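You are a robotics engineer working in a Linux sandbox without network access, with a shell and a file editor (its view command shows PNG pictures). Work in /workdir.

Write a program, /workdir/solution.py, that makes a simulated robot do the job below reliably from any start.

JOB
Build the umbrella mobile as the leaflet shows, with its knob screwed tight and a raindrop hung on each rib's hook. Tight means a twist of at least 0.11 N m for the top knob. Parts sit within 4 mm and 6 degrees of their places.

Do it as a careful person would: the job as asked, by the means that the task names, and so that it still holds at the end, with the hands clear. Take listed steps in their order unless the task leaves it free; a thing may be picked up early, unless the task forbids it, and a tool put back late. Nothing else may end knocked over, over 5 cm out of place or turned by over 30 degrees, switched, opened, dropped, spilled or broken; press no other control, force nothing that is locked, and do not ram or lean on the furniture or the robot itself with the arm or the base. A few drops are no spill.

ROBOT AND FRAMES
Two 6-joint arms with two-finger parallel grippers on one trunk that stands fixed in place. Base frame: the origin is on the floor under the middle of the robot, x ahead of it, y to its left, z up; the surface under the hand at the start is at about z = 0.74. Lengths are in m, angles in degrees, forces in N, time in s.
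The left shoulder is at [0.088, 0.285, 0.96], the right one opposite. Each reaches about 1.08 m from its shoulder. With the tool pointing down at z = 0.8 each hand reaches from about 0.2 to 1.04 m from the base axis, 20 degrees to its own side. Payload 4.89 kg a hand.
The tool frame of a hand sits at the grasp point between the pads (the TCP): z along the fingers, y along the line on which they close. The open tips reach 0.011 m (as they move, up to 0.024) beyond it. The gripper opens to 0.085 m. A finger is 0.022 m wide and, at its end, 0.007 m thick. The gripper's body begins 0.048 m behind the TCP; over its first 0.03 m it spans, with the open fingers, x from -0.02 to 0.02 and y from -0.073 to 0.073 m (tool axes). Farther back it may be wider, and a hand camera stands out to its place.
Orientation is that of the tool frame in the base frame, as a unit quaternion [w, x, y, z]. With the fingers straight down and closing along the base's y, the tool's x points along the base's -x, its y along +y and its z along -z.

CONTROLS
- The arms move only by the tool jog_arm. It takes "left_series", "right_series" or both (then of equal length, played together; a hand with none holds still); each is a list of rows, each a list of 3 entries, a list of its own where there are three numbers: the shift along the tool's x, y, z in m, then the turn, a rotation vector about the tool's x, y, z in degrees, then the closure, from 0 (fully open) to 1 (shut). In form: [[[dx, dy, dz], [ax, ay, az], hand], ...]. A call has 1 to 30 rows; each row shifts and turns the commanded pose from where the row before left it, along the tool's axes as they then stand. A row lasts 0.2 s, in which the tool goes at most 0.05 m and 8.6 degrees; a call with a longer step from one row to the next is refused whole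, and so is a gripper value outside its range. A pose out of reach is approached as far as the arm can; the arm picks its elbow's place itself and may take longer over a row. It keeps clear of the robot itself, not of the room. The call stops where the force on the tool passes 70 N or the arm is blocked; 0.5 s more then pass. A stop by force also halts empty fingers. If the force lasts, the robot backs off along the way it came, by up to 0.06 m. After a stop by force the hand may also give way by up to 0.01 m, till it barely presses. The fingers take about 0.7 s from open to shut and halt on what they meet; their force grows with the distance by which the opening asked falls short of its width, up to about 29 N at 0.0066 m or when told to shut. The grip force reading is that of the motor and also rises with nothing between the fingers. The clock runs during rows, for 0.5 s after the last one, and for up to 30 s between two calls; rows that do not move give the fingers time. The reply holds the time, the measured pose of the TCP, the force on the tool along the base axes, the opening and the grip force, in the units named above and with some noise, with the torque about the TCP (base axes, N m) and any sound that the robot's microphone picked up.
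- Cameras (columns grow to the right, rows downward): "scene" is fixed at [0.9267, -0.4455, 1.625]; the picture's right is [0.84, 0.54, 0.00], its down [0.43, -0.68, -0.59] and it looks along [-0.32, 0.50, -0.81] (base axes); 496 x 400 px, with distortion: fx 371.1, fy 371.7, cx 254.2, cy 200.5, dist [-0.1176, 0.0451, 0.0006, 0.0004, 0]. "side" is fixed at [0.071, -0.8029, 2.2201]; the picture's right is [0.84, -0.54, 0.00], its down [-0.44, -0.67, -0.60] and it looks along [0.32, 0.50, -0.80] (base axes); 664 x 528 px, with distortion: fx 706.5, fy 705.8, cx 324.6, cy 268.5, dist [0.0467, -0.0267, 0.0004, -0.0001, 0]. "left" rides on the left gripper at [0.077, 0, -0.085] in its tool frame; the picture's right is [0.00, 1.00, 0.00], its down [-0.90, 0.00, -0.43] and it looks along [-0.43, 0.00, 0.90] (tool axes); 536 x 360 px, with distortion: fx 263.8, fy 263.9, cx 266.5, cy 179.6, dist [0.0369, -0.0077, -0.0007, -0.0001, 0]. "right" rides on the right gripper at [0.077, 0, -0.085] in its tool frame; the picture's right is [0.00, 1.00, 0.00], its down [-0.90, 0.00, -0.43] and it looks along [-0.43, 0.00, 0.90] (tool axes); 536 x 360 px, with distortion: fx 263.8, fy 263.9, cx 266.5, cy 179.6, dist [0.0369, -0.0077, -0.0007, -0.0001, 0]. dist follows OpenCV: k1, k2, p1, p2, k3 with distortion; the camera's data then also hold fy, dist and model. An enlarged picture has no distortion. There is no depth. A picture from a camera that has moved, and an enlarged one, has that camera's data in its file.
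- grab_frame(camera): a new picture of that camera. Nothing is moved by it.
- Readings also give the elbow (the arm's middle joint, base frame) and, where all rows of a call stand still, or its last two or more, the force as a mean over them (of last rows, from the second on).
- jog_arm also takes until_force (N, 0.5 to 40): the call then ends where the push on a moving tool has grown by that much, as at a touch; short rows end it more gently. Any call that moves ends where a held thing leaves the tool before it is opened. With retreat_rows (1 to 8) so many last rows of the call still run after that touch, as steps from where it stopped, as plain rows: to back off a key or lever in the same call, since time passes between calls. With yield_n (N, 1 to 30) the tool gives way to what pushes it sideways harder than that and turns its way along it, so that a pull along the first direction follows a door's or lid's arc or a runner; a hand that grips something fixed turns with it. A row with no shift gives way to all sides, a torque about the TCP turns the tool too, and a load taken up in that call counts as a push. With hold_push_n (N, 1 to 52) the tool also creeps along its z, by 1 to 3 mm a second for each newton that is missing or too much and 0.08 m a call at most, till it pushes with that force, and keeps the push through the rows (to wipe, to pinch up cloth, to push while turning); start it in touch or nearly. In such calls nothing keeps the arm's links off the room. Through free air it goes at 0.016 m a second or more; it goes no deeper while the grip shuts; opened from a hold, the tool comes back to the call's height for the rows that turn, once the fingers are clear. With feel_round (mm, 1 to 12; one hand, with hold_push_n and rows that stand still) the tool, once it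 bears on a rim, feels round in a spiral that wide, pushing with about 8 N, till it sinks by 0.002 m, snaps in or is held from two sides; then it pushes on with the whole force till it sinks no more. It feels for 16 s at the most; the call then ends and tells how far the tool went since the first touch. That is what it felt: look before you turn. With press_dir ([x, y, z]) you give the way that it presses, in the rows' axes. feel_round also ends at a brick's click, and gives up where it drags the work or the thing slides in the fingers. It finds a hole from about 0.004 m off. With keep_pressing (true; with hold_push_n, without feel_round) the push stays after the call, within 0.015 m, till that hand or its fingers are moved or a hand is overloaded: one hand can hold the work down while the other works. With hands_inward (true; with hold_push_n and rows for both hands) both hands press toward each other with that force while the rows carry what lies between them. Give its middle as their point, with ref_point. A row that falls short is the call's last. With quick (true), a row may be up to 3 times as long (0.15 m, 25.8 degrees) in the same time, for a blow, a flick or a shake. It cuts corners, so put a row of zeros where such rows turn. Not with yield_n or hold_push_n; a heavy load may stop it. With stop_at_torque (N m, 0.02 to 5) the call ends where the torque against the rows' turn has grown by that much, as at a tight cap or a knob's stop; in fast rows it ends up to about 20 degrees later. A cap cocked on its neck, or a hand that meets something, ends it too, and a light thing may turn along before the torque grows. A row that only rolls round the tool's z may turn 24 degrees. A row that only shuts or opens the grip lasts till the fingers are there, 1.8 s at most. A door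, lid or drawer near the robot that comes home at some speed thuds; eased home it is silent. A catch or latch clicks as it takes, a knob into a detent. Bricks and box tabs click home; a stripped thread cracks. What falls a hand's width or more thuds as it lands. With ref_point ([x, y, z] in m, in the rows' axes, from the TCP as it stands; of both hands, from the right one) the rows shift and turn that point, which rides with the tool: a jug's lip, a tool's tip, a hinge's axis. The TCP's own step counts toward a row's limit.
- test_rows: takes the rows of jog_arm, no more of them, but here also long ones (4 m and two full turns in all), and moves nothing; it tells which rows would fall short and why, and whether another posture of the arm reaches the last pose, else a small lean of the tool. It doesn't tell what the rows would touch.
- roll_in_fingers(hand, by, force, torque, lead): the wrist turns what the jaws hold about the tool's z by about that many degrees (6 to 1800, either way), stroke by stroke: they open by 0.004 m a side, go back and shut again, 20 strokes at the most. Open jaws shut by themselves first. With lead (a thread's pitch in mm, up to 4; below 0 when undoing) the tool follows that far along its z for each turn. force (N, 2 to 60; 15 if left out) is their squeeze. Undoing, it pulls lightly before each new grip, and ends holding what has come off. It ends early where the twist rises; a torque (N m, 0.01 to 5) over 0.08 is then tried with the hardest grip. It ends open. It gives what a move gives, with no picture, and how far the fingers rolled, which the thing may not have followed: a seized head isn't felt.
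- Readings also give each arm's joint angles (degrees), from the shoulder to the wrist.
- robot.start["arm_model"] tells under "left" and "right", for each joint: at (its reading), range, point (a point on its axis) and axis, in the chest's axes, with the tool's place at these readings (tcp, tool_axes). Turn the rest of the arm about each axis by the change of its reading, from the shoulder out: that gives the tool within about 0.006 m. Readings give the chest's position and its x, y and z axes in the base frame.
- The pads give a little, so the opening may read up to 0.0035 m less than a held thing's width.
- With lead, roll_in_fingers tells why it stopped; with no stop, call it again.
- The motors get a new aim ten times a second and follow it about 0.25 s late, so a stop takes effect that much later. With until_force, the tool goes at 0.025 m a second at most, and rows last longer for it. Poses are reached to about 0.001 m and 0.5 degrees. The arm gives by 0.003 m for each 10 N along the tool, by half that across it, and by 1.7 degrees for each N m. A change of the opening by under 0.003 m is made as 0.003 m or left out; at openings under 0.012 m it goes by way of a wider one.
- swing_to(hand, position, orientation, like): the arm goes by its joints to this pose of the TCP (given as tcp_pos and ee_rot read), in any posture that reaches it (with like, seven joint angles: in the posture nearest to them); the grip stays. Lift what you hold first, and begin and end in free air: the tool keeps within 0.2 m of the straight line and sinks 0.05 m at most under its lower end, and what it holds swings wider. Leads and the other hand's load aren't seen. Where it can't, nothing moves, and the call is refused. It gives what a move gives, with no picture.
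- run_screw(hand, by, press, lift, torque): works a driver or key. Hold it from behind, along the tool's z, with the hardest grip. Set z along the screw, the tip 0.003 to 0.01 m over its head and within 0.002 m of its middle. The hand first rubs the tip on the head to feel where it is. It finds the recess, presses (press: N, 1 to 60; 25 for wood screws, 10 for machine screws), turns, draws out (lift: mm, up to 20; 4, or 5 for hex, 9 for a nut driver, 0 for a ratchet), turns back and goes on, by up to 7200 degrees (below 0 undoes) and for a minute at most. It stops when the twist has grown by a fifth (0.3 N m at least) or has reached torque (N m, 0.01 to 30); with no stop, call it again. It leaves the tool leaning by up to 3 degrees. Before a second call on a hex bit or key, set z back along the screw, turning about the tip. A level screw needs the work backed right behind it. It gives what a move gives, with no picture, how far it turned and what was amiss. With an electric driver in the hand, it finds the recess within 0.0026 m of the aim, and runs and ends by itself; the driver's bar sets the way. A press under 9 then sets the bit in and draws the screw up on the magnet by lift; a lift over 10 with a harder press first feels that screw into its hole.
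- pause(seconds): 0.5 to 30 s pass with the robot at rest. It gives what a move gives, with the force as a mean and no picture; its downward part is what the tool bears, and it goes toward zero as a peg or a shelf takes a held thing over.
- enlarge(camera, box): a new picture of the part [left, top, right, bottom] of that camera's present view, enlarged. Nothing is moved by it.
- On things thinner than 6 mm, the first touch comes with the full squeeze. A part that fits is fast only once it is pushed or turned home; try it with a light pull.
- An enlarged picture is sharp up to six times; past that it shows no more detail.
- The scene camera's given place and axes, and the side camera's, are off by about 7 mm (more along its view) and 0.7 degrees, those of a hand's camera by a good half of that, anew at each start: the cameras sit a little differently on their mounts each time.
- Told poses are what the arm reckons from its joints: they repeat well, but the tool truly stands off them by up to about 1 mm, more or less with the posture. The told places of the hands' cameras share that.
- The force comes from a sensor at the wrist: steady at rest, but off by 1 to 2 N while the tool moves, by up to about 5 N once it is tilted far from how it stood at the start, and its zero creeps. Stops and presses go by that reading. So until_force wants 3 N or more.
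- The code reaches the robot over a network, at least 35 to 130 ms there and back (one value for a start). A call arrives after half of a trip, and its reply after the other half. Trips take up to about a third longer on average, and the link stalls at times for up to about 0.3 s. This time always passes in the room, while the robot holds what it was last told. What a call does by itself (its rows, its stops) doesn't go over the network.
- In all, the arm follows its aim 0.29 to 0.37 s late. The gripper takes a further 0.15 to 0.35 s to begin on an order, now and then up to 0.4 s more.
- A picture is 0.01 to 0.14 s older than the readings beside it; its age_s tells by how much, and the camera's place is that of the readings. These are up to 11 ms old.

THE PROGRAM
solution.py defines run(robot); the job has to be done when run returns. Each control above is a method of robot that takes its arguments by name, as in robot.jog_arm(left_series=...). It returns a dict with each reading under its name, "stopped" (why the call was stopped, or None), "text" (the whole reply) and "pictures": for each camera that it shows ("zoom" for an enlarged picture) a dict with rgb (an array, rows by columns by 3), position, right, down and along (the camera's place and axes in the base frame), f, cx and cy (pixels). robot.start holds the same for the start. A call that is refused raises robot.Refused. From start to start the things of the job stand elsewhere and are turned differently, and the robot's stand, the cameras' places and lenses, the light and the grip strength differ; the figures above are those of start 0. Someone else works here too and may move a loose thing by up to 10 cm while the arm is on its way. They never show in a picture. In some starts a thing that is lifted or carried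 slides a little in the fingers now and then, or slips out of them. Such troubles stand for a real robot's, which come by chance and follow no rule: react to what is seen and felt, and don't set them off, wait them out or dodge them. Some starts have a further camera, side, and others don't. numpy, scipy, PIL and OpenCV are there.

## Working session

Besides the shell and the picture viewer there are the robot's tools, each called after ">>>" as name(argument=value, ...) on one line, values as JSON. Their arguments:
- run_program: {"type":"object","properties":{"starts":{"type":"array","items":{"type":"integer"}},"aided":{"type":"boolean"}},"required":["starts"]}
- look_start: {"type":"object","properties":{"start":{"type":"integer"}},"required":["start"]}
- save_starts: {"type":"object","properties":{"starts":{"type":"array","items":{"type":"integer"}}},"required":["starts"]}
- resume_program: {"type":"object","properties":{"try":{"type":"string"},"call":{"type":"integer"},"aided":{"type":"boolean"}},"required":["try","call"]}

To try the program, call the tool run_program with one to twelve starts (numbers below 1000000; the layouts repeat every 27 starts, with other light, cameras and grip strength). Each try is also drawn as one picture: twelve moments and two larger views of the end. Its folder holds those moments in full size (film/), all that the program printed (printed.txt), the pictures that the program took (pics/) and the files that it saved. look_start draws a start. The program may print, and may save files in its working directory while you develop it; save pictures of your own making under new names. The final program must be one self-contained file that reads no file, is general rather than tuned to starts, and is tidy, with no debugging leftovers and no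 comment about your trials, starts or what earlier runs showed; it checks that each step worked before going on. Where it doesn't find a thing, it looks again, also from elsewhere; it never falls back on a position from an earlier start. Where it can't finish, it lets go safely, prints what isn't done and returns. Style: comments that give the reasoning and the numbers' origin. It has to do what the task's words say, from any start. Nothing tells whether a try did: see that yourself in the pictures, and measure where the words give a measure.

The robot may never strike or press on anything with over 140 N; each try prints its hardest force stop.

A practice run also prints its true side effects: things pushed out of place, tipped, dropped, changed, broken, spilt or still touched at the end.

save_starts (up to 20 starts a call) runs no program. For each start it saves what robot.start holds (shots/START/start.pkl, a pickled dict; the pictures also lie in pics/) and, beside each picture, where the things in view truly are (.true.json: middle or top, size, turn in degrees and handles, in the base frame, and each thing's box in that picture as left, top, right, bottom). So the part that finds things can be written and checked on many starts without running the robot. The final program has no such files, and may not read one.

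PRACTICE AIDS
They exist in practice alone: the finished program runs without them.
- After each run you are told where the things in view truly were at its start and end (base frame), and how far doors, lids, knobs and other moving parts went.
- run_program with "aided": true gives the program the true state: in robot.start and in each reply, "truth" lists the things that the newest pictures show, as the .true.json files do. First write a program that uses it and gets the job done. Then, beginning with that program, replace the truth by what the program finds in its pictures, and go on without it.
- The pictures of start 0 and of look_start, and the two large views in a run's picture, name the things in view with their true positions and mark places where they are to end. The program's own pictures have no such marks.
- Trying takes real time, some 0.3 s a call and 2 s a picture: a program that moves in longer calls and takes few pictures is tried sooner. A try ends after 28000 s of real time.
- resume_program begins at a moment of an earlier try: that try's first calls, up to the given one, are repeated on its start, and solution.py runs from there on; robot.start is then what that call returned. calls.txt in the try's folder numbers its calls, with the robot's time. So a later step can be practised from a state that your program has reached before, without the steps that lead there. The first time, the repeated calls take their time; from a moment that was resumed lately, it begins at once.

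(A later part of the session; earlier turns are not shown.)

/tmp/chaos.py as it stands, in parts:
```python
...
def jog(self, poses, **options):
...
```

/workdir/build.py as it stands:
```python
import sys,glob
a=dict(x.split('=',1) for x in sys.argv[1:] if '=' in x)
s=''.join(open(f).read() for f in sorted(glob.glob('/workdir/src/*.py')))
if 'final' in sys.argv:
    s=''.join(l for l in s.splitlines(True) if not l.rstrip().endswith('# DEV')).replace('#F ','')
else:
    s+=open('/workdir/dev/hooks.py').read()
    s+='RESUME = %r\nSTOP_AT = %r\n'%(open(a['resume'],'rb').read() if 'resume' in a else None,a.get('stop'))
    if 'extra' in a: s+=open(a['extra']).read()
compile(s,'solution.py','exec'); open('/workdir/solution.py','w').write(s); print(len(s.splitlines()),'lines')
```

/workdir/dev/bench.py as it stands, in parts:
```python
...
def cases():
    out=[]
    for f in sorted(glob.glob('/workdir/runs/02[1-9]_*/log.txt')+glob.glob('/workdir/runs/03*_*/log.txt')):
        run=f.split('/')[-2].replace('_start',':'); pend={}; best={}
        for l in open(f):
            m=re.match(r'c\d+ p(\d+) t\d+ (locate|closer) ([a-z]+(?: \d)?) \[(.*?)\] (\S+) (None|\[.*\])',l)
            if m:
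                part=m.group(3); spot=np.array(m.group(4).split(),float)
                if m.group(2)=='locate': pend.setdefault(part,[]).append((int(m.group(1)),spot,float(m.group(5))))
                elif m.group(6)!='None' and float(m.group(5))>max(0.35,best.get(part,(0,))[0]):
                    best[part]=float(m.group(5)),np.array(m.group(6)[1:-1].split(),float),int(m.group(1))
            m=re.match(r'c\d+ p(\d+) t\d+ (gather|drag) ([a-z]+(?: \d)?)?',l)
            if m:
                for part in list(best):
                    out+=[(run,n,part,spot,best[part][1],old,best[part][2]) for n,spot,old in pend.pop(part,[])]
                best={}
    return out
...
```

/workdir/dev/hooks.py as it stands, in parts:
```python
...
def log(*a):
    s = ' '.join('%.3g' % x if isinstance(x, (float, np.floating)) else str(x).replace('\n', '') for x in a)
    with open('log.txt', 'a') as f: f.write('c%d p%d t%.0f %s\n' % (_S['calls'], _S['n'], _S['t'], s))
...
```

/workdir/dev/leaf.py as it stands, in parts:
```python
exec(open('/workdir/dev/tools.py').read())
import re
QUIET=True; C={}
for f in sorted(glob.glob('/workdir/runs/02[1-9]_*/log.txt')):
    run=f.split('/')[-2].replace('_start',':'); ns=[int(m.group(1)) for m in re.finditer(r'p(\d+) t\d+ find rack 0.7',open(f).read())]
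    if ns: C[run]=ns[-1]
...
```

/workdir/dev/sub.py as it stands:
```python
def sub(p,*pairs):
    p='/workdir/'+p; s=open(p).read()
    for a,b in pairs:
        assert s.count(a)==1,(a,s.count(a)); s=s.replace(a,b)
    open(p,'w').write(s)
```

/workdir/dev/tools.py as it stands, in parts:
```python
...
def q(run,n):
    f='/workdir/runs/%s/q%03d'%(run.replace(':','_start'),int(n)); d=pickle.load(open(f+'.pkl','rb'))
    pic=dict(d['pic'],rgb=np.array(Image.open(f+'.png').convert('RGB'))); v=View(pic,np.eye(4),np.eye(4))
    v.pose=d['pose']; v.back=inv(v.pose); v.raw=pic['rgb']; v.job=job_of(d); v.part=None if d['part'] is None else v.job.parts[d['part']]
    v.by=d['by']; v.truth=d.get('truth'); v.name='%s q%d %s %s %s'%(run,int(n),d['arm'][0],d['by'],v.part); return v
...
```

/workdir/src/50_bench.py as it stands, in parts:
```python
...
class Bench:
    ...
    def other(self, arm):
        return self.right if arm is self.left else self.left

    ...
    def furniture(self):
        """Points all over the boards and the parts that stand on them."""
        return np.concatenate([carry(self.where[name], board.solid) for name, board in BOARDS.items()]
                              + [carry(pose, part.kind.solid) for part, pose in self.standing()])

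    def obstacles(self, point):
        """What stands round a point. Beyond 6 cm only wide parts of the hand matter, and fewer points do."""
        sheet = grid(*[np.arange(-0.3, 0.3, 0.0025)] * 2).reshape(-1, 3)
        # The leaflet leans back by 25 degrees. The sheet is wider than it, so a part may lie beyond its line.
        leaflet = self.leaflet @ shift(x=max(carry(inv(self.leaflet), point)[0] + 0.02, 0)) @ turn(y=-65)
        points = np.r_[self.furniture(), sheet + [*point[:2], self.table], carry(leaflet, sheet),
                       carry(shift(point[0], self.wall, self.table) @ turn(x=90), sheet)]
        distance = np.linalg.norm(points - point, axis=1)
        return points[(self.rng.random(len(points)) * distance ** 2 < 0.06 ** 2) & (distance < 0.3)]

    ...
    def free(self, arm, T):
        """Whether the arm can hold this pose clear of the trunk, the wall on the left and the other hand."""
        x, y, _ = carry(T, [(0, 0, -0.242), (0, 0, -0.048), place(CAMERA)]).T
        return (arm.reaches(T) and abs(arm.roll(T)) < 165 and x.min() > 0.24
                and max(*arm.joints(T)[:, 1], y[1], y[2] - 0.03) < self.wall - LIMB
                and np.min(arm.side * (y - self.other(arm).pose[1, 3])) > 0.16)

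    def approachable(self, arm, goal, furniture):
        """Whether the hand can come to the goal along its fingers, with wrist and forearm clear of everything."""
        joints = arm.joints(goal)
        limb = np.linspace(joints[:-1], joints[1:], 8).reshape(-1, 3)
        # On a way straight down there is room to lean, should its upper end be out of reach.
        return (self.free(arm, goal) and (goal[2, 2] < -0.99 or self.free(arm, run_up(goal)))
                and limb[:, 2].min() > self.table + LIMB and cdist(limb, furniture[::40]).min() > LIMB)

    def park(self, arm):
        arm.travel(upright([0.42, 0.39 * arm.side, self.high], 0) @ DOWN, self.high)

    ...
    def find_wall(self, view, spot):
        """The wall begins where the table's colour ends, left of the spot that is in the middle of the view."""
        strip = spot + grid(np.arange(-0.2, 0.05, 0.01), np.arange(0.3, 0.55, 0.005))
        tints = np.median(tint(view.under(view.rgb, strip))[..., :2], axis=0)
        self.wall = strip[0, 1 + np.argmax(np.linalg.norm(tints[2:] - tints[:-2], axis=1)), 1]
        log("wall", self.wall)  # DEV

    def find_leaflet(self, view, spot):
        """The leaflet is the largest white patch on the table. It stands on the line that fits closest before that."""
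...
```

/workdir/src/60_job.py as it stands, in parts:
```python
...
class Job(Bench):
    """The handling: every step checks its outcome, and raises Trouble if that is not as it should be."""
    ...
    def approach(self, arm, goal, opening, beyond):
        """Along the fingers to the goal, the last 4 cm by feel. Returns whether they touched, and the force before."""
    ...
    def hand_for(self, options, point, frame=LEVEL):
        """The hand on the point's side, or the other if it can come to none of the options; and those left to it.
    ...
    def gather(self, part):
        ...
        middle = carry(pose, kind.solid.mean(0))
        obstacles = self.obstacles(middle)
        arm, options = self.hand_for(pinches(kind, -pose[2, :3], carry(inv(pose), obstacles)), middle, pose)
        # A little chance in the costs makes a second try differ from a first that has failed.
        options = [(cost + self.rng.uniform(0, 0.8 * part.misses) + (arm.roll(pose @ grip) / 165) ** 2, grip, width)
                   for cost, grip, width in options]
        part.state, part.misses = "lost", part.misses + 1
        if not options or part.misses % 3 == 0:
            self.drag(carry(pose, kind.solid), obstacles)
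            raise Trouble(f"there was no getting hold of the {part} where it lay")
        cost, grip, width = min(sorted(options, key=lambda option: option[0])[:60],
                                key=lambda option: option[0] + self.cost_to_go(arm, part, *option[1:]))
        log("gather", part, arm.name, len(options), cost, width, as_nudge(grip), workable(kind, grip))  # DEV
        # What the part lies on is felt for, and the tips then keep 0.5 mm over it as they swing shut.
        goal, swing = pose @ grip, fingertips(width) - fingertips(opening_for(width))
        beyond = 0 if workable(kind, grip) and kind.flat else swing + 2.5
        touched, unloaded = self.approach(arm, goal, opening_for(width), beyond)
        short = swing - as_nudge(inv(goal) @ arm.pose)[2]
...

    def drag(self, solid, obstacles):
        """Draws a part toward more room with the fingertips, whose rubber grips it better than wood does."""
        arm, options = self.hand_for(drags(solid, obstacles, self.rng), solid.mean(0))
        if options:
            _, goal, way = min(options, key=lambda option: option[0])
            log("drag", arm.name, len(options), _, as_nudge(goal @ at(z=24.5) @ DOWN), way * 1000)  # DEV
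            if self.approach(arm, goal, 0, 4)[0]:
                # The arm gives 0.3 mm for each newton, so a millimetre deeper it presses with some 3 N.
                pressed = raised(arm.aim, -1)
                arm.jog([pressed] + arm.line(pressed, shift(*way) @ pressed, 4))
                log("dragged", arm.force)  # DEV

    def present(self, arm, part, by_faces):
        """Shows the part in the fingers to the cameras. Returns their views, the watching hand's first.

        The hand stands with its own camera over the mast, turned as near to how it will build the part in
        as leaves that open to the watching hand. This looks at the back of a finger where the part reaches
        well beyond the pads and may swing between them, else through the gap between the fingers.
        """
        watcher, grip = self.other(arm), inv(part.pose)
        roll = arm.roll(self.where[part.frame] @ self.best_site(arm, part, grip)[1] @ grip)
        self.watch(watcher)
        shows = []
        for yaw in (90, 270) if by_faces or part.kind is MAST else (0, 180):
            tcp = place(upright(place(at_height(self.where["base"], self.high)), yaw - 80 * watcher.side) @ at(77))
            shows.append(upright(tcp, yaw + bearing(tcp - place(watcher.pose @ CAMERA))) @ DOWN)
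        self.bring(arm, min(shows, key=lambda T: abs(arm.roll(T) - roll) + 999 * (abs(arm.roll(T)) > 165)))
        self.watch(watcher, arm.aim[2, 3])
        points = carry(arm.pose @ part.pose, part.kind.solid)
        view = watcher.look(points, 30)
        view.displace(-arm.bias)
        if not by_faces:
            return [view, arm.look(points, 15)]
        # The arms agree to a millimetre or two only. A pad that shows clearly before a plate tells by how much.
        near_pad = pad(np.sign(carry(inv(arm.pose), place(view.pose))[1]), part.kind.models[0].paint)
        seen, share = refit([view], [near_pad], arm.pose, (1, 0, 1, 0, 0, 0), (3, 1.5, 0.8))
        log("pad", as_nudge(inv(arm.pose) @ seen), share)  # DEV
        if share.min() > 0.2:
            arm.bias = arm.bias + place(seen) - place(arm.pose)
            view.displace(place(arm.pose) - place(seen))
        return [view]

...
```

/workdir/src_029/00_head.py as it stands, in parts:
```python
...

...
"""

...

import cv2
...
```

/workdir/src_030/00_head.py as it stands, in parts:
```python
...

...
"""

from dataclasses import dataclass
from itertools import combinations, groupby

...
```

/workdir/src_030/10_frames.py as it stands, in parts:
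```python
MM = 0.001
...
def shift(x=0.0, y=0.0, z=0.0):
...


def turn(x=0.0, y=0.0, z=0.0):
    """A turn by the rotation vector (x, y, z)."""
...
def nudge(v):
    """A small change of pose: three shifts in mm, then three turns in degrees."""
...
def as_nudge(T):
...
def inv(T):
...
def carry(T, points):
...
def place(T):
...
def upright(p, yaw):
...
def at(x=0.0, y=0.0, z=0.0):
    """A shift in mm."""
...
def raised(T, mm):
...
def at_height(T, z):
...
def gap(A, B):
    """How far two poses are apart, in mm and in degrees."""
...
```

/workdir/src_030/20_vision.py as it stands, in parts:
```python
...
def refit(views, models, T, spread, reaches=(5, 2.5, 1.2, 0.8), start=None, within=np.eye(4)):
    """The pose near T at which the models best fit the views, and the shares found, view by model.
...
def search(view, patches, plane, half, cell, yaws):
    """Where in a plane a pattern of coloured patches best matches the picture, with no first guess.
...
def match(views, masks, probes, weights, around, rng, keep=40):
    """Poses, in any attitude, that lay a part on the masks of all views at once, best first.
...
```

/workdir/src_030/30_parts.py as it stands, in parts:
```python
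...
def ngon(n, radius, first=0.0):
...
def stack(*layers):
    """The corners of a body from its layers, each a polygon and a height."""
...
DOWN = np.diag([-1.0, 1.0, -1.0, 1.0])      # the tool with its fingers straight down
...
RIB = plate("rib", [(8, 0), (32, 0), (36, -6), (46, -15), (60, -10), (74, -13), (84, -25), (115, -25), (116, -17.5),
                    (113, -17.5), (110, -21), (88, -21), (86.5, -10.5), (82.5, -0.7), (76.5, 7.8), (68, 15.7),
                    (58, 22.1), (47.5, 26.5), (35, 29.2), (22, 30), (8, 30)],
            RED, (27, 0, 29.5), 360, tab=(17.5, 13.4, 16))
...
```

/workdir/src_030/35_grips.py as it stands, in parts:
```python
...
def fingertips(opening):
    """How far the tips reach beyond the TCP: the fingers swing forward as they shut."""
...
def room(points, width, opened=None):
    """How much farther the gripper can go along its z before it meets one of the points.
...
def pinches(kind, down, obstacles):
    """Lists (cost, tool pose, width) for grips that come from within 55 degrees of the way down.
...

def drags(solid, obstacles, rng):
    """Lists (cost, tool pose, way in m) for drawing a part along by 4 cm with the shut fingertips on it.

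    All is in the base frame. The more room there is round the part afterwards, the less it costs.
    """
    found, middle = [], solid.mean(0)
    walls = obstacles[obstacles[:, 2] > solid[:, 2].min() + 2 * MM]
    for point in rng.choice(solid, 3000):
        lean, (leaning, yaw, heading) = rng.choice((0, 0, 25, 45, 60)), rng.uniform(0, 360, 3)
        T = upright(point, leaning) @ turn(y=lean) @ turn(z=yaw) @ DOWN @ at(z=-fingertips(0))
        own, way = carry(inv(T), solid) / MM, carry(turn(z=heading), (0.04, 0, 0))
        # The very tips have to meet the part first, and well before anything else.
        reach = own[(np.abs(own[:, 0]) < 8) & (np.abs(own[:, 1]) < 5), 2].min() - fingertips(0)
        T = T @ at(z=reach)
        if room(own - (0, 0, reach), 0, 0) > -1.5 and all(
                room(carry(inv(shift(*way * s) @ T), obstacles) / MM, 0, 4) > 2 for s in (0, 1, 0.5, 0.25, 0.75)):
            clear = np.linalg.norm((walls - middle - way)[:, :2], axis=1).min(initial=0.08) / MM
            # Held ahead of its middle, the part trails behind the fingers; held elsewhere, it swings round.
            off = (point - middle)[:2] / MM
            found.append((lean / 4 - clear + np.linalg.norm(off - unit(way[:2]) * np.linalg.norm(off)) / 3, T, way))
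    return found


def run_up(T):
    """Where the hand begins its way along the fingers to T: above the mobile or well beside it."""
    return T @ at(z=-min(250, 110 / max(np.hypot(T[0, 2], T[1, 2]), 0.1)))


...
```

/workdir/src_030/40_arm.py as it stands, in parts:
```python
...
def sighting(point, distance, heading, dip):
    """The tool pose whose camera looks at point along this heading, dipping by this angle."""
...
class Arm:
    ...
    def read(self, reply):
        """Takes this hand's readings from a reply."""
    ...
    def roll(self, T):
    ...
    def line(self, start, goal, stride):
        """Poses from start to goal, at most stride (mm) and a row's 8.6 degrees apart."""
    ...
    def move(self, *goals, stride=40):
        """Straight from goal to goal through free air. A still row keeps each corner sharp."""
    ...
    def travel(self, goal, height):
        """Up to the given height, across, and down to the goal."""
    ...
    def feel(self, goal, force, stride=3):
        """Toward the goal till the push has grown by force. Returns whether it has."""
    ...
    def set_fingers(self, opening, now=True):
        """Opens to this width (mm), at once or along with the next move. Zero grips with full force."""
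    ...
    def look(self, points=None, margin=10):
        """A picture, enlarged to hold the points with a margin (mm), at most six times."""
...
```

```bash
cd /workdir && cat > /tmp/x3.py <<'E'
def experiment(self):
    part=[p for p in self.parts if str(p)=='rib 5'][0]; arm=self.left
    pose=nudge([611.95,264.89,750.98,90.41,-5.66,-5.88]); self.park(self.right)
    for push,yaw,lean,op in ((4,0,0,0),(12,0,0,0),(8,90,30,0),(8,0,30,0),(8,0,0,14)):
        p=carry(pose,[0.045,0,0.014]); p[2]=carry(pose,RIB.solid)[:,2].max()
        goal=upright(p,-90)@turn(y=lean)@turn(z=90+yaw)@DOWN@at(z=-24.5)
        if abs(arm.roll(goal))>100: goal=goal@turn(z=180)
        arm.set_fingers(op,now=False); arm.travel(raised(goal,40),self.table+.2)
        f0=arm.force; t=arm.feel(raised(goal,-9),4,1.5); log('touch',t,arm.force-f0)
        d=dict(press_dir=(inv(arm.aim)[:3,:3]@[0,0,-1]).tolist()) if lean else {}
        try:
            arm.jog([arm.aim]*6,hold_push_n=push,**d); log('pressed',arm.force-f0,place(arm.pose)*1000); arm.aim=at_height(arm.aim,arm.pose[2,3])
            for k in range(2):
                arm.jog(arm.line(arm.aim,at(y=-6)@arm.aim,1.0),hold_push_n=push,**d); log('dragged',push,yaw,lean,op,arm.force-f0,place(arm.pose)*1000)
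        except self.robot.Refused as e: log('refused',e)
        arm.aim=arm.pose; arm.move(raised(arm.aim,20)); arm.set_fingers(85,now=False); arm.move(sighting(p,0.25,0,80))
        new,sh=refit([arm.look(carry(pose,RIB.solid),20)],RIB.models,pose,(9,0,9,0,9,0),(14,8,4,2,1))
        log('MOVED',(place(new)-place(pose))*1000,gap(pose,new),sh); pose=new
    raise SystemExit
Job.build=experiment
E
python3 build.py resume=runs/034_start220/state_368.pkl extra=/tmp/x3.py
```

```text
2209 lines
```

>>> resume_program(try="034_start220", call=368)

```text
start 220: the program ran to its end; ended at 971 s after 41 calls; force stops 0; side effects: none; picture: runs/035_start220/film.png
truly, at the start (base frame, m): puddle base middle [0.597, -0.006, 0.758], turned 111.0 degrees; plywood duck middle [0.586, -0.397, 0.772], turned -56.0 degrees; plywood duck middle [0.624, -0.371, 0.772], turned -56.0 degrees; plywood splash middle [0.662, -0.346, 0.772], turned -56.0 degrees; plywood splash middle [0.701, -0.32, 0.772], turned -56.0 degrees; mobile mast middle [0.647, -0.195, 0.849], turned -56.0 degrees; slotted hub middle [0.531, -0.289, 0.772], turned -56.0 degrees; umbrella rib middle [0.566, 0.257, 0.782], turned -92.0 degrees; hanging raindrop middle [0.57, 0.372, 0.781], turned -92.0 degrees; umbrella rib middle [0.602, 0.256, 0.782], turned -92.0 degrees; hanging raindrop middle [0.606, 0.371, 0.781], turned -92.0 degrees; umbrella rib middle [0.638, 0.254, 0.782], turned -92.0 degrees; hanging raindrop middle [0.642, 0.369, 0.781], turned -92.0 degrees; umbrella rib middle [0.674, 0.253, 0.782], turned -92.0 degrees; hanging raindrop middle [0.678, 0.368, 0.781], turned -92.0 degrees; umbrella rib middle [0.71, 0.252, 0.782], turned -92.0 degrees
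truly, at the end (base frame, m): puddle base middle [0.597, -0.006, 0.758], turned 111.0 degrees; plywood duck middle [0.624, 0.048, 0.774], turned 111.0 degrees; plywood duck middle [0.659, -0.04, 0.774], turned 111.0 degrees; plywood splash middle [0.551, 0.026, 0.774], turned 111.0 degrees; plywood splash middle [0.59, -0.072, 0.774], turned 111.0 degrees; mobile mast middle [0.603, -0.01, 0.854], turned -68.0 degrees; slotted hub middle [0.603, -0.009, 0.89], turned -8.0 degrees; umbrella rib middle [0.58, 0.049, 0.903], turned 112.0 degrees; hanging raindrop middle [0.57, 0.372, 0.781], turned -92.0 degrees; umbrella rib middle [0.627, -0.067, 0.903], turned -68.0 degrees; hanging raindrop middle [0.606, 0.37, 0.781], turned -92.0 degrees; umbrella rib middle [0.541, -0.001, 0.903], turned 172.0 degrees; hanging raindrop middle [0.642, 0.369, 0.781], turned -92.0 degrees; umbrella rib middle [0.665, -0.017, 0.903], turned -8.0 degrees; hanging raindrop middle [0.678, 0.368, 0.781], turned -92.0 degrees; umbrella rib middle [0.635, 0.209, 0.75], turned -10.0 degrees
```

```bash
cd /workdir && cat runs/035_start220/log.txt | cut -c1-200
```

```text
c371 p91 t877 touch True [-0.4  -0.35  1.2 ]
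c372 p91 t879 pressed [-0.72 -0.61  3.55] [655.  245.6 775.6]
c373 p91 t881 dragged 4 0 0 0 [-0.1   1.75  2.8 ] [654.8 239.5 775.8]
c374 p91 t884 dragged 4 0 0 0 [-0.7   2.05  3.4 ] [654.6 233.4 775.7]
c377 p92 t887 MOVED [ 0.03 -0.31 -0.  ] [0.31 0.  ] [[0.93]]
c379 p92 t897 touch True [-0.5   0.45  0.93]
c380 p92 t899 pressed [-1.54  1.71  9.68] [655.9 245.  773.8]
c381 p92 t902 dragged 12 0 0 0 [-1.9   7.45 12.43] [656.2 241.6 775.5]
c382 p92 t904 dragged 12 0 0 0 [-0.5   6.45 11.23] [656.3 234.6 775.6]
c385 p93 t907 MOVED [28.82  4.66 -0.01] [29.2   9.21] [[0.03]]
c387 p93 t919 touch True [-0.46  0.62  0.76]
c388 p93 t921 pressed [-2.11  1.35  6.34] [680.  231.2 778. ]
c389 p93 t923 dragged 8 90 30 0 [-0.86  0.32  4.06] [680.3 225.9 776.8]
c390 p93 t925 dragged 8 90 30 0 [-1.96  4.42  6.16] [680.1 221.2 773.9]
c393 p94 t930 MOVED [5.68 3.72 0.03] [6.79 5.  ] [[0.06]]
c395 p94 t941 touch True [-0.15 -0.01  1.21]
c396 p94 t943 pressed [-1.78  0.97  6.19] [683.1 232.4 772.5]
c397 p94 t945 dragged 8 0 30 0 [-1.35  6.39 10.71] [683.8 228.9 774.5]
c398 p94 t947 dragged 8 0 30 0 [0.55 5.39 7.51] [684.3 223.2 774.4]
c401 p95 t951 MOVED [0. 0. 0.] [0. 0.] [[0.]]
c403 p95 t961 touch True [-0.09  0.16  1.1 ]
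c404 p95 t964 pressed [-1.32  0.57  6.  ] [683.4 243.  775.8]
c405 p95 t966 dragged 8 0 0 14 [0.11 0.56 5.8 ] [683.1 237.4 774.5]
c406 p95 t968 dragged 8 0 0 14 [-0.09  0.86  4.4 ] [683.3 231.5 772.2]
c409 p96 t971 MOVED [0. 0. 0.] [0. 0.] [[0.]]
c409 p96 t971 END cpu 2.85
```

```bash
cd /workdir && cp -r src src_034
python3 - <<'E'
import re
s=open('/workdir/src/35_grips.py').read()
a=s.index('def drags('); b=s.index('def run_up(')
s=s[:a]+'''def pushes(solid, obstacles, rng):
    """Lists (cost, tool pose, way in m) for pushing a part along from the side with the shut fingertips.

    All is in the base frame. The less crowded the part is afterwards, the less it costs.
    """
    found, middle, lengths = [], solid.mean(0), np.arange(0, 0.13, 0.01)
    walls = KDTree(obstacles[obstacles[:, 2] > solid[:, 2].min() + 2 * MM])

    def clear(points, T):
        return room(carry(inv(T), points) / MM, 0, 0)

    for ahead in stack((ngon(36, 1, rng.uniform(0, 10)), 0)):
        # An open finger needs 25 mm beside the part. Where the crowding grows, the part would run into something.
        ways = lengths[:, None] * ahead
        crowding = np.maximum(1 - walls.query(solid[::10] + ways[:, None])[0] / 0.025, 0).mean(1)
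        ways = ways[np.maximum.accumulate(crowding) < crowding[0] + 0.05]
        for point in rng.choice(solid, 400 * (len(ways) > 2)):
            lean, (leaning, yaw) = rng.choice((0, 0, 25, 45)), rng.uniform(0, 360, 2)
            tips = point - ahead * rng.uniform(8, 15) * MM
            T = upright(tips, leaning) @ turn(y=lean) @ turn(z=yaw) @ DOWN @ at(z=4 - fingertips(0))
            if clear(solid, T) < 0:
                continue
            # The tips come down beside the part, and have to bear on it 2.5 mm deep.
            T = T @ at(z=min(clear(obstacles, T) - 0.5, 0))
            if clear(solid, shift(*0.012 * ahead) @ T) > -2.5:
                continue
            n = len(list(takewhile(lambda way: clear(obstacles, shift(*way) @ T) > 0, ways)))
            # Pushed beside its middle, the part swings round and soon slips off the tips.
            aside = abs(np.cross(point - middle, ahead)[2])
            costs = 20 * crowding[:n] + lengths[:n] * (5 + aside / 0.001) + lean / 45
            found += [(costs[i], T, ways[i]) for i in range(2, n)]
    return found


'''+s[b:]
open('/workdir/src/35_grips.py','w').write(s)
s=open('/workdir/src/60_job.py').read()
a=s.index('    def drag('); b=s.index('    def present(')
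s=s[:a]+'''    def push(self, solid, obstacles):
        """Pushes a part toward more room, though not toward the table's edge or out of reach."""
        middle, nearest = solid.mean(0), self.furniture()[:, 0].min()
        options = sorted((option for option in pushes(solid, obstacles, self.rng)
                          if min(nearest, middle[0]) <= middle[0] + option[2][0] <= max(0.85, middle[0])),
                         key=lambda option: option[0] + self.rng.uniform(0, 0.2 * self.attempt))
        arm, options = self.hand_for(options[:1500], middle)
        for _, goal, way in options:
            if self.free(arm, shift(*way) @ goal):
                log("push", arm.name, len(options), _, as_nudge(goal @ at(z=24.5) @ DOWN), way * 1000)  # DEV
                touched = self.approach(arm, goal, 0, 2)[0]
                arm.move(arm.aim @ at(z=-0.8 if touched else -2))
                # A part slides with well under 1 N; at 4 N it has met something.
                arm.feel(shift(*way) @ arm.aim, 4, 4)
                log("pushed", touched, (place(arm.pose) - place(goal)) * 1000, arm.force)  # DEV
                return

'''+s[b:]
s=s.replace("self.drag(carry(pose, kind.solid), obstacles)","self.push(carry(pose, kind.solid), obstacles)")
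open('/workdir/src/60_job.py','w').write(s)
E
sed -i 's/from itertools import combinations, groupby/from itertools import combinations, groupby, takewhile/' src/00_head.py
cat > dev/hold.py <<'E'
# dev/hold.py: pinch and push options, now, for all parts that were seen and then not got hold of
exec(open('/workdir/dev/tools.py').read())
import re,time
from multiprocessing import Pool
QUIET=True; cv2.setNumThreads(1); C=[]
for f in sorted(glob.glob('/workdir/runs/02[1-9]_*/log.txt')+glob.glob('/workdir/runs/03*_*/log.txt')):
    run=f.split('/')[-2].replace('_start',':'); last=None; seen=[]
    for l in open(f):
        m=re.search(r'p(\d+) t\d+ find rack 0.7',l)
        if m: rack=int(m.group(1))
        m=re.match(r'c\d+ p(\d+) t\d+ closer ([a-z]+(?: \d)?) \[(.*?)\] (\S+) \[(.*)\]',l)
        if m and float(m.group(4))>.3: last=(run,int(m.group(1)),m.group(2),np.array(m.group(5).split(),float),rack)
        if 'no getting hold' in l and last:
            if all(p!=last[2] or np.linalg.norm(x[:3]-last[3][:3])>25 for p,x in seen): C.append(last); seen.append(last[2:4])
def one(c):
    run,n,name,x,rack=c; j=q(run,n).job; j.find_wall(q(run,rack),np.array([.7,.2,j.table])); j.find_leaflet(q(run,rack),np.array([.7,.2,j.table])); part=[p for p in j.parts if str(p)==name][0]
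    pose=nudge(x); kind=part.kind; middle=carry(pose,kind.solid.mean(0)); ob=j.obstacles(middle); fu=j.furniture(); out=[]
    def count(pose,ob):
        P_=pinches(kind,-pose[2,:3],carry(inv(pose),ob)); return [int(sum(j.approachable(arm,pose@g,fu) for _,g,_ in P_)) for arm in arms if parked(arm)]
    def parked(arm): o=j.other(arm); o.pose=upright([0.42,0.39*o.side,j.high],0)@DOWN; return True
    arms=(j.left,j.right) if middle[1]>0 else (j.right,j.left)
    t=time.process_time(); D=pushes(carry(pose,kind.solid),ob,j.rng); t=time.process_time()-t
    D=sorted((o for o in D if min(fu[:,0].min(),middle[0])<=middle[0]+o[2][0]<=max(.85,middle[0])),key=lambda o:o[0]); best=None
    for arm in arms:
        parked(arm); best=next((o for o in D[:1500] if j.approachable(arm,o[1],fu) and j.free(arm,shift(*o[2])@o[1])),None)
        if best: break
    s='%s %d %s at %s pinches %s pushes %d (%.0fs)'%(run,n,name,(middle*1000).round(),count(pose,ob),len(D),t)
    if best:
        new=shift(*best[2])@pose; tip=best[1]@at(z=24.5)
        s+=' best %.1f lean %.0f tip %s way %s -> pinches %s'%(best[0],np.degrees(np.arccos(-tip[2,2])),((place(tip)-middle)*1000).round(),(best[2][:2]*1000).round(),count(new,j.obstacles(middle+best[2])))
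    return s
for r in Pool(2).imap(one,[c for c in C if re.search(sys.argv[1] if len(sys.argv)>1 else '',c[0]+' '+c[2])]): print(r,flush=True)
E
OMP_NUM_THREADS=1 timeout 550 python3 dev/hold.py '021:86|028|034' 2>&1 | tail -30
```

```text
021:86 177 rib 3 at [615. 325. 798.] pinches [224, 0] pushes 2734 (8s) best 0.8 lean 0 tip [-4. 66. 44.] way [   9. -110.] -> pinches [293, 46]
021:86 204 rib 3 at [697. 322. 763.] pinches [0, 0] pushes 25 (2s) best 11.4 lean 0 tip [45.  7. -1.] way [-29.  -8.] -> pinches [0, 0]
028:165 79 rib 5 at [578. -34. 776.] pinches [0, 13] pushes 57 (3s) best 1.9 lean 45 tip [6. 1. 9.] way [66. 46.] -> pinches [18, 75]
028:165 128 rib 5 at [548. -35. 765.] pinches [0, 21] pushes 2 (3s) best 7.9 lean 25 tip [76. 19. -1.] way [-14. -14.] -> pinches [0, 20]
034:217 130 rib 5 at [728. 121. 742.] pinches [0, 0] pushes 1 (2s) best 4.2 lean 0 tip [29. 31. -2.] way [-12. -16.] -> pinches [0, 0]
034:220 78 rib 5 at [660. 255. 751.] pinches [0, 0] pushes 34 (3s) best 1.5 lean 0 tip [-52.  -5.  -2.] way [ 16. -12.] -> pinches [117, 0]
034:220 118 rib 5 at [606. 261. 751.] pinches [0, 0] pushes 82 (3s) best 1.2 lean 0 tip [-52.   2.  -2.] way [ 14. -14.] -> pinches [112, 0]
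034:225 182 rib 6 at [829. 163. 773.] pinches [226, 1] pushes 68 (3s) best 0.1 lean 0 tip [ 14. -33.   6.] way [-8. 18.] -> pinches [264, 0]
034:228 86 mast at [720.  97. 780.] pinches [423, 283] pushes 2410 (6s) best 0.7 lean 0 tip [22. -6. -5.] way [-115.   34.] -> pinches [476, 324]
034:228 132 rib 5 at [902. 335. 761.] pinches [0, 0] pushes 2 (3s) best 12.8 lean 0 tip [ 55. -12.   4.] way [-19.   5.] -> pinches [0, 0]
034:229 167 drop 1 at [787. -68. 742.] pinches [16, 0] pushes 5 (3s)
```

```bash
cd /workdir && python3 - <<'E'
exec(open('/workdir/dev/sub.py').read())
sub('src/35_grips.py',
("""    for ahead in stack((ngon(36, 1, rng.uniform(0, 10)), 0)):
""","""    for heading in np.arange(0, 360, 5) + rng.uniform(0, 5):
        ahead, across = turn(z=heading)[:3, :2].T
"""),
("""        for point in rng.choice(solid, 400 * (len(ways) > 2)):
            lean, (leaning, yaw) = rng.choice((0, 0, 25, 45)), rng.uniform(0, 360, 2)
            tips = point - ahead * rng.uniform(8, 15) * MM
            T = upright(tips, leaning) @ turn(y=lean) @ turn(z=yaw) @ DOWN @ at(z=4 - fingertips(0))
""","""        for aside in rng.choice((solid - middle) @ across, 150 * (len(ways) > 2)):
            lane = solid[np.abs((solid - middle) @ across - aside) < 7 * MM]
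            tips = lane[np.argmin(lane @ ahead)] - ahead * rng.uniform(8, 15) * MM + across * rng.normal(0, 4 * MM)
            # Mostly the hand stands upright and square to its way, which suits a narrow gap.
            lean, leaning, yaw = rng.choice((0, 0, 25, 45)), rng.uniform(0, 360), 90 * rng.integers(4) + rng.normal(0, 15)
            T = upright(tips, leaning) @ turn(y=lean) @ turn(z=heading + yaw - leaning) @ DOWN @ at(z=4 - fingertips(0))
"""),
("""            aside = abs(np.cross(point - middle, ahead)[2])
            costs = 20 * crowding[:n] + lengths[:n] * (5 + aside / 0.001) + lean / 45
""","""            costs = 20 * crowding[:n] + lengths[:n] * (5 + abs(aside) / MM) + lean / 45
"""))
E
OMP_NUM_THREADS=1 timeout 550 python3 dev/hold.py '021:86|028|034' 2>&1 | tail -30; python3 dev/show.py 3 - 021:86 203 034:217 129 034:229 166
```

```text
021:86 177 rib 3 at [615. 325. 798.] pinches [224, 0] pushes 11834 (25s) best 0.6 lean 0 tip [-2. 70. 40.] way [  -5. -110.] -> pinches [293, 45]
021:86 204 rib 3 at [697. 322. 763.] pinches [0, 0] pushes 137 (4s) best 6.6 lean 0 tip [-56.  -8.   4.] way [109.  14.] -> pinches [61, 0]
028:165 79 rib 5 at [578. -34. 776.] pinches [0, 13] pushes 141 (7s) best 3.0 lean 25 tip [  5. -26. -10.] way [52. 47.] -> pinches [4, 69]
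028:165 128 rib 5 at [548. -35. 765.] pinches [0, 21] pushes 33 (5s) best 7.9 lean 25 tip [79. 20. -5.] way [-15. -13.] -> pinches [0, 16]
034:217 130 rib 5 at [728. 121. 742.] pinches [0, 0] pushes 49 (4s) best 2.0 lean 0 tip [31. 80. -2.] way [ -4. -20.] -> pinches [0, 0]
034:220 78 rib 5 at [660. 255. 751.] pinches [0, 0] pushes 355 (5s) best 1.1 lean 0 tip [-52.  14.  -3.] way [ 13. -15.] -> pinches [219, 0]
034:220 118 rib 5 at [606. 261. 751.] pinches [0, 0] pushes 1157 (5s) best 0.4 lean 0 tip [80.  8. -2.] way [-59. -13.] -> pinches [422, 0]
034:225 182 rib 6 at [829. 163. 773.] pinches [226, 1] pushes 1121 (5s) best 0.1 lean 0 tip [32. 53. 45.] way [ -9. -18.] -> pinches [167, 0]
034:228 86 mast at [720.  97. 780.] pinches [423, 283] pushes 11086 (11s) best 0.7 lean 0 tip [-15.  19.  -5.] way [ 79. -43.] -> pinches [506, 348]
034:228 132 rib 5 at [902. 335. 761.] pinches [0, 0] pushes 50 (4s) best 12.6 lean 0 tip [ 58. -15.   5.] way [-20.   1.] -> pinches [0, 0]
034:229 167 drop 1 at [787. -68. 742.] pinches [16, 0] pushes 132 (4s) best 0.7 lean 25 tip [-26.  -7.   2.] way [18.  8.] -> pinches [18, 0]
```

View /workdir/v/a.png

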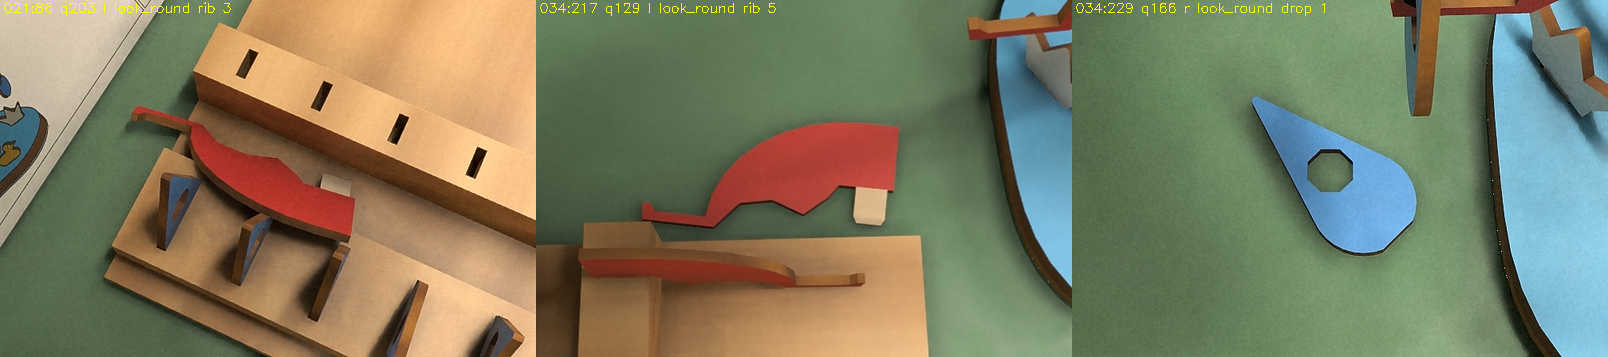

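```bash
cd /workdir && python3 - <<'E'
exec(open('/workdir/dev/sub.py').read())
sub('src/35_grips.py',
("np.arange(0, 0.13, 0.01)","np.arange(0, 0.22, 0.01)"),
("""            lean, leaning, yaw = rng.choice((0, 0, 25, 45)), rng.uniform(0, 360), 90 * rng.integers(4) + rng.normal(0, 15)
            T = upright(tips, leaning) @ turn(y=lean) @ turn(z=heading + yaw - leaning) @ DOWN @ at(z=4 - fingertips(0))
""","""            lean, leaning = rng.choice((0, 0, 25, 45)), rng.uniform(0, 360)
            yaw = heading + 90 * rng.integers(4) + rng.normal(0, 15)
            T = upright(tips, leaning) @ turn(y=lean) @ turn(z=yaw - leaning) @ DOWN @ at(z=4 - fingertips(0))
"""))
sub('src/50_bench.py',("& (distance < 0.3)]","& (distance < 0.4)]"))
sub('src/60_job.py',("""                # A part slides with well under 1 N; at 4 N it has met something.
                arm.feel(shift(*way) @ arm.aim, 4, 4)""","""                # A part slides with well under 1 N; at 3 N it has met something.
                arm.feel(shift(*way) @ arm.aim, 3, 4)"""))
E
OMP_NUM_THREADS=1 timeout 550 python3 dev/hold.py '034:228 rib' 2>&1 | tail -3; python3 build.py resume=runs/034_start220/state_368.pkl stop=cap; grep -v guess runs/034_start224/log.txt | awk '/CHAOS mast/{p=1} p' | grep -v "find \|wall" | cut -c1-130 | head -42
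```

```text
034:228 132 rib 5 at [902. 335. 761.] pinches [0, 0] pushes 50 (7s) best 12.6 lean 0 tip [ 58. -15.   5.] way [-20.   1.] -> pinches [0, 0]
2208 lines
c154 p36 t304 CHAOS mast [ 954.21 -149.74 1073.75]
c154 p36 t304 TROUBLE the mast has been dropped on purpose
c168 p42 t335 locate mast [ 0.97 -0.15  0.77] 0 None
c174 p45 t353 locate mast [ 0.77 -0.15  0.77] 0 None
c180 p48 t373 locate mast [ 0.97 -0.35  0.77] 0 None
c187 p51 t394 locate mast [0.97 0.05 0.77] 0.449 [975.65 168.31 878.27 144.89  63.65  67.36]
c193 p54 t412 closer mast [1.04 0.18 0.82] 0.268 [1070.65  171.61  765.94    5.7   -38.23  -59.21]
c200 p57 t437 locate mast [ 0.77 -0.35  0.77] 0 None
c207 p60 t459 locate mast [0.77 0.05 0.77] 0 None
c214 p63 t483 locate mast [ 0.57 -0.15  0.77] 0 None
c220 p66 t504 locate mast [ 0.97 -0.55  0.77] 0 None
c227 p69 t521 locate mast [0.97 0.25 0.77] 0.189 [1091.64  169.97  765.12  -35.04  -36.23   15.25]
c233 p72 t536 closer mast [1.03 0.21 0.82] 0.305 [1065.01  157.41  773.79  -47.17  -13.52   41.41]
c240 p75 t560 locate mast [ 0.57 -0.35  0.77] 0 None
c248 p78 t590 locate mast [0.57 0.05 0.77] 0 None
c255 p81 t613 locate mast [ 0.77 -0.55  0.77] 0 None
c262 p84 t632 locate mast [0.77 0.25 0.77] 0 None
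c269 p87 t655 locate mast [ 0.57 -0.55  0.77] 0 None
c276 p90 t673 locate mast [0.57 0.25 0.77] 0 None
c283 p93 t699 locate mast [ 0.37 -0.15  0.77] 0 None
c290 p96 t718 locate mast [0.97 0.45 0.77] 0.355 [1066.75  334.5   739.13  -61.02    8.39  158.31]
c296 p99 t733 closer mast [1.01 0.35 0.81] 0 None
c303 p102 t757 locate mast [ 0.37 -0.35  0.77] 0 None
c310 p105 t780 locate mast [0.37 0.05 0.77] 0 None
c316 p108 t794 locate mast [0.77 0.45 0.77] 0.443 [751.59 391.12 782.59   1.15 -94.6   46.49]
c322 p111 t814 closer mast [0.67 0.34 0.78] 0 None
c330 p114 t846 locate mast [ 0.37 -0.55  0.77] 0 None
c337 p117 t871 locate mast [0.37 0.25 0.77] 0 None
c343 p120 t887 locate mast [0.57 0.45 0.77] 0 None
c349 p123 t908 locate mast [0.37 0.45 0.77] 0 None
c349 p123 t908 gather mast left 268 1.38 10 [  -0.     -3.12  157.67 -120.95 -120.95  -12.71] True
c355 p123 t935 reached False -3.75 [-0.6  2.8  1.4]
c357 p123 t938 gripped mast 0 10 [-1.02  2.81  1.36]
c358 p123 t940 TROUBLE the fingers missed the mast
c375 p129 t983 locate mast [0.82 0.21 0.77] 0 None
c381 p132 t1000 locate mast [0.82 0.01 0.77] 0 None
c387 p135 t1021 locate mast [0.82 0.41 0.77] 0 None
c393 p138 t1042 locate mast [0.62 0.21 0.77] 0 None
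c398 p141 t1057 locate mast [0.82 0.61 0.77] 0 None
c404 p144 t1078 locate mast [0.62 0.01 0.77] 0 None
c410 p147 t1097 locate mast [0.62 0.41 0.77] 0 None
c417 p150 t1123 locate mast [ 0.82 -0.19  0.77] 0 None
```

>>> resume_program(try="034_start220", call=368)

```text
start 220: the program ran to its end; ended at 1107 s after 84 calls; force stops 0; side effects: none; picture: runs/036_start220/film.png
truly, at the start (base frame, m): puddle base middle [0.597, -0.006, 0.758], turned 111.0 degrees; plywood duck middle [0.586, -0.397, 0.772], turned -56.0 degrees; plywood duck middle [0.624, -0.371, 0.772], turned -56.0 degrees; plywood splash middle [0.662, -0.346, 0.772], turned -56.0 degrees; plywood splash middle [0.701, -0.32, 0.772], turned -56.0 degrees; mobile mast middle [0.647, -0.195, 0.849], turned -56.0 degrees; slotted hub middle [0.531, -0.289, 0.772], turned -56.0 degrees; umbrella rib middle [0.566, 0.257, 0.782], turned -92.0 degrees; hanging raindrop middle [0.57, 0.372, 0.781], turned -92.0 degrees; umbrella rib middle [0.602, 0.256, 0.782], turned -92.0 degrees; hanging raindrop middle [0.606, 0.371, 0.781], turned -92.0 degrees; umbrella rib middle [0.638, 0.254, 0.782], turned -92.0 degrees; hanging raindrop middle [0.642, 0.369, 0.781], turned -92.0 degrees; umbrella rib middle [0.674, 0.253, 0.782], turned -92.0 degrees; hanging raindrop middle [0.678, 0.368, 0.781], turned -92.0 degrees; umbrella rib middle [0.71, 0.252, 0.782], turned -92.0 degrees
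truly, at the end (base frame, m): puddle base middle [0.597, -0.006, 0.758], turned 111.0 degrees; plywood duck middle [0.624, 0.048, 0.774], turned 111.0 degrees; plywood duck middle [0.659, -0.04, 0.774], turned 111.0 degrees; plywood splash middle [0.551, 0.026, 0.774], turned 111.0 degrees; plywood splash middle [0.59, -0.072, 0.774], turned 111.0 degrees; mobile mast middle [0.602, -0.01, 0.853], turned -68.0 degrees; slotted hub middle [0.602, -0.01, 0.89], turned -8.0 degrees; umbrella rib middle [0.579, 0.047, 0.903], turned 112.0 degrees; hanging raindrop middle [0.57, 0.372, 0.781], turned -92.0 degrees; umbrella rib middle [0.626, -0.068, 0.903], turned -68.0 degrees; hanging raindrop middle [0.606, 0.371, 0.781], turned -92.0 degrees; umbrella rib middle [0.541, -0.002, 0.903], turned 172.0 degrees; hanging raindrop middle [0.642, 0.369, 0.781], turned -92.0 degrees; umbrella rib middle [0.664, -0.019, 0.903], turned -8.0 degrees; hanging raindrop middle [0.678, 0.368, 0.781], turned -92.0 degrees; umbrella rib middle [0.564, -0.06, 0.903], turned -128.0 degrees
Trouble: there was no getting hold of the rib 5 where it lay.
```

```bash
cd /workdir && grep -v "guess\|find \|wall" runs/036_start220/log.txt | cut -c1-150
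```

```text
c368 p91 t862 == checkpoint rib 5 lost
c383 p97 t903 locate rib 5 [0.66 0.26 0.77] 0.831 [611.67 264.56 750.92  91.02  -5.29  -6.1 ]
c389 p100 t915 closer rib 5 [0.66 0.26 0.75] 0.86 [611.88 264.95 751.14  90.36  -5.64  -5.93]
c389 p100 t915 push left 1338 0.367 [606.37 265.49 747.84   0.     0.   159.12] [ 67.15 -19.76   0.  ]
c395 p100 t948 pushed True [ 66.93 -19.89   0.06] [-0.3  0.   0.6]
c395 p100 t948 TROUBLE there was no getting hold of the rib 5 where it lay
c411 p106 t994 locate rib 5 [0.66 0.26 0.77] 0.968 [675.06 240.48 750.33  90.98   1.81   1.22]
c418 p109 t1012 closer rib 5 [0.72 0.24 0.75] 0.89 [675.15 241.08 750.25  90.41   1.53   1.33]
c418 p109 t1012 gather rib 5 left 249 2.86 38.1 [  52.43   20.14    3.13   29.59 -109.97  110.84] False
c422 p109 t1032 reached True 0.182 [0.4 0.2 2.2]
c424 p109 t1036 gripped rib 5 38.1 38.1 [-0.12 -0.05  1.15]
c425 p109 t1038 lifted 0.15
c430 p111 t1050 inspect rib 5 [-0.12 -0.11  0.91  0.91 -1.71  2.55] [0.74 0.64]
c430 p111 t1050 pass rib 5 16 1.11 4 [ 23.88   0.    29.17   0.   168.     0.  ] 56.4 -10.5
c436 p111 t1073 gripped rib 5 4.1 4 [0.   2.35 0.22]
c442 p112 t1088 pad [-0.68  0.    0.14  0.   -0.   -0.  ] [[0.48]]
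c442 p112 t1088 inspect rib 5 [-0.11  0.    0.53  0.   -0.55 -0.  ] [0.87]
c443 p113 t1088 top [ 0.01 -0.    0.26  0.56  0.37  0.77] [0.43]
c448 p113 t1102 felt rib 5 6 [0. 0. 0. 0. 0. 0.] True [ 0.9  -0.19  0.42] [-0.7  0.   1.6]
c452 p114 t1107 confirm rib 5 left [0.52 3.85] [[0.41]] 0.513
c452 p114 t1107 == checkpoint cap stored
c452 p114 t1107 END cpu 29.6
```

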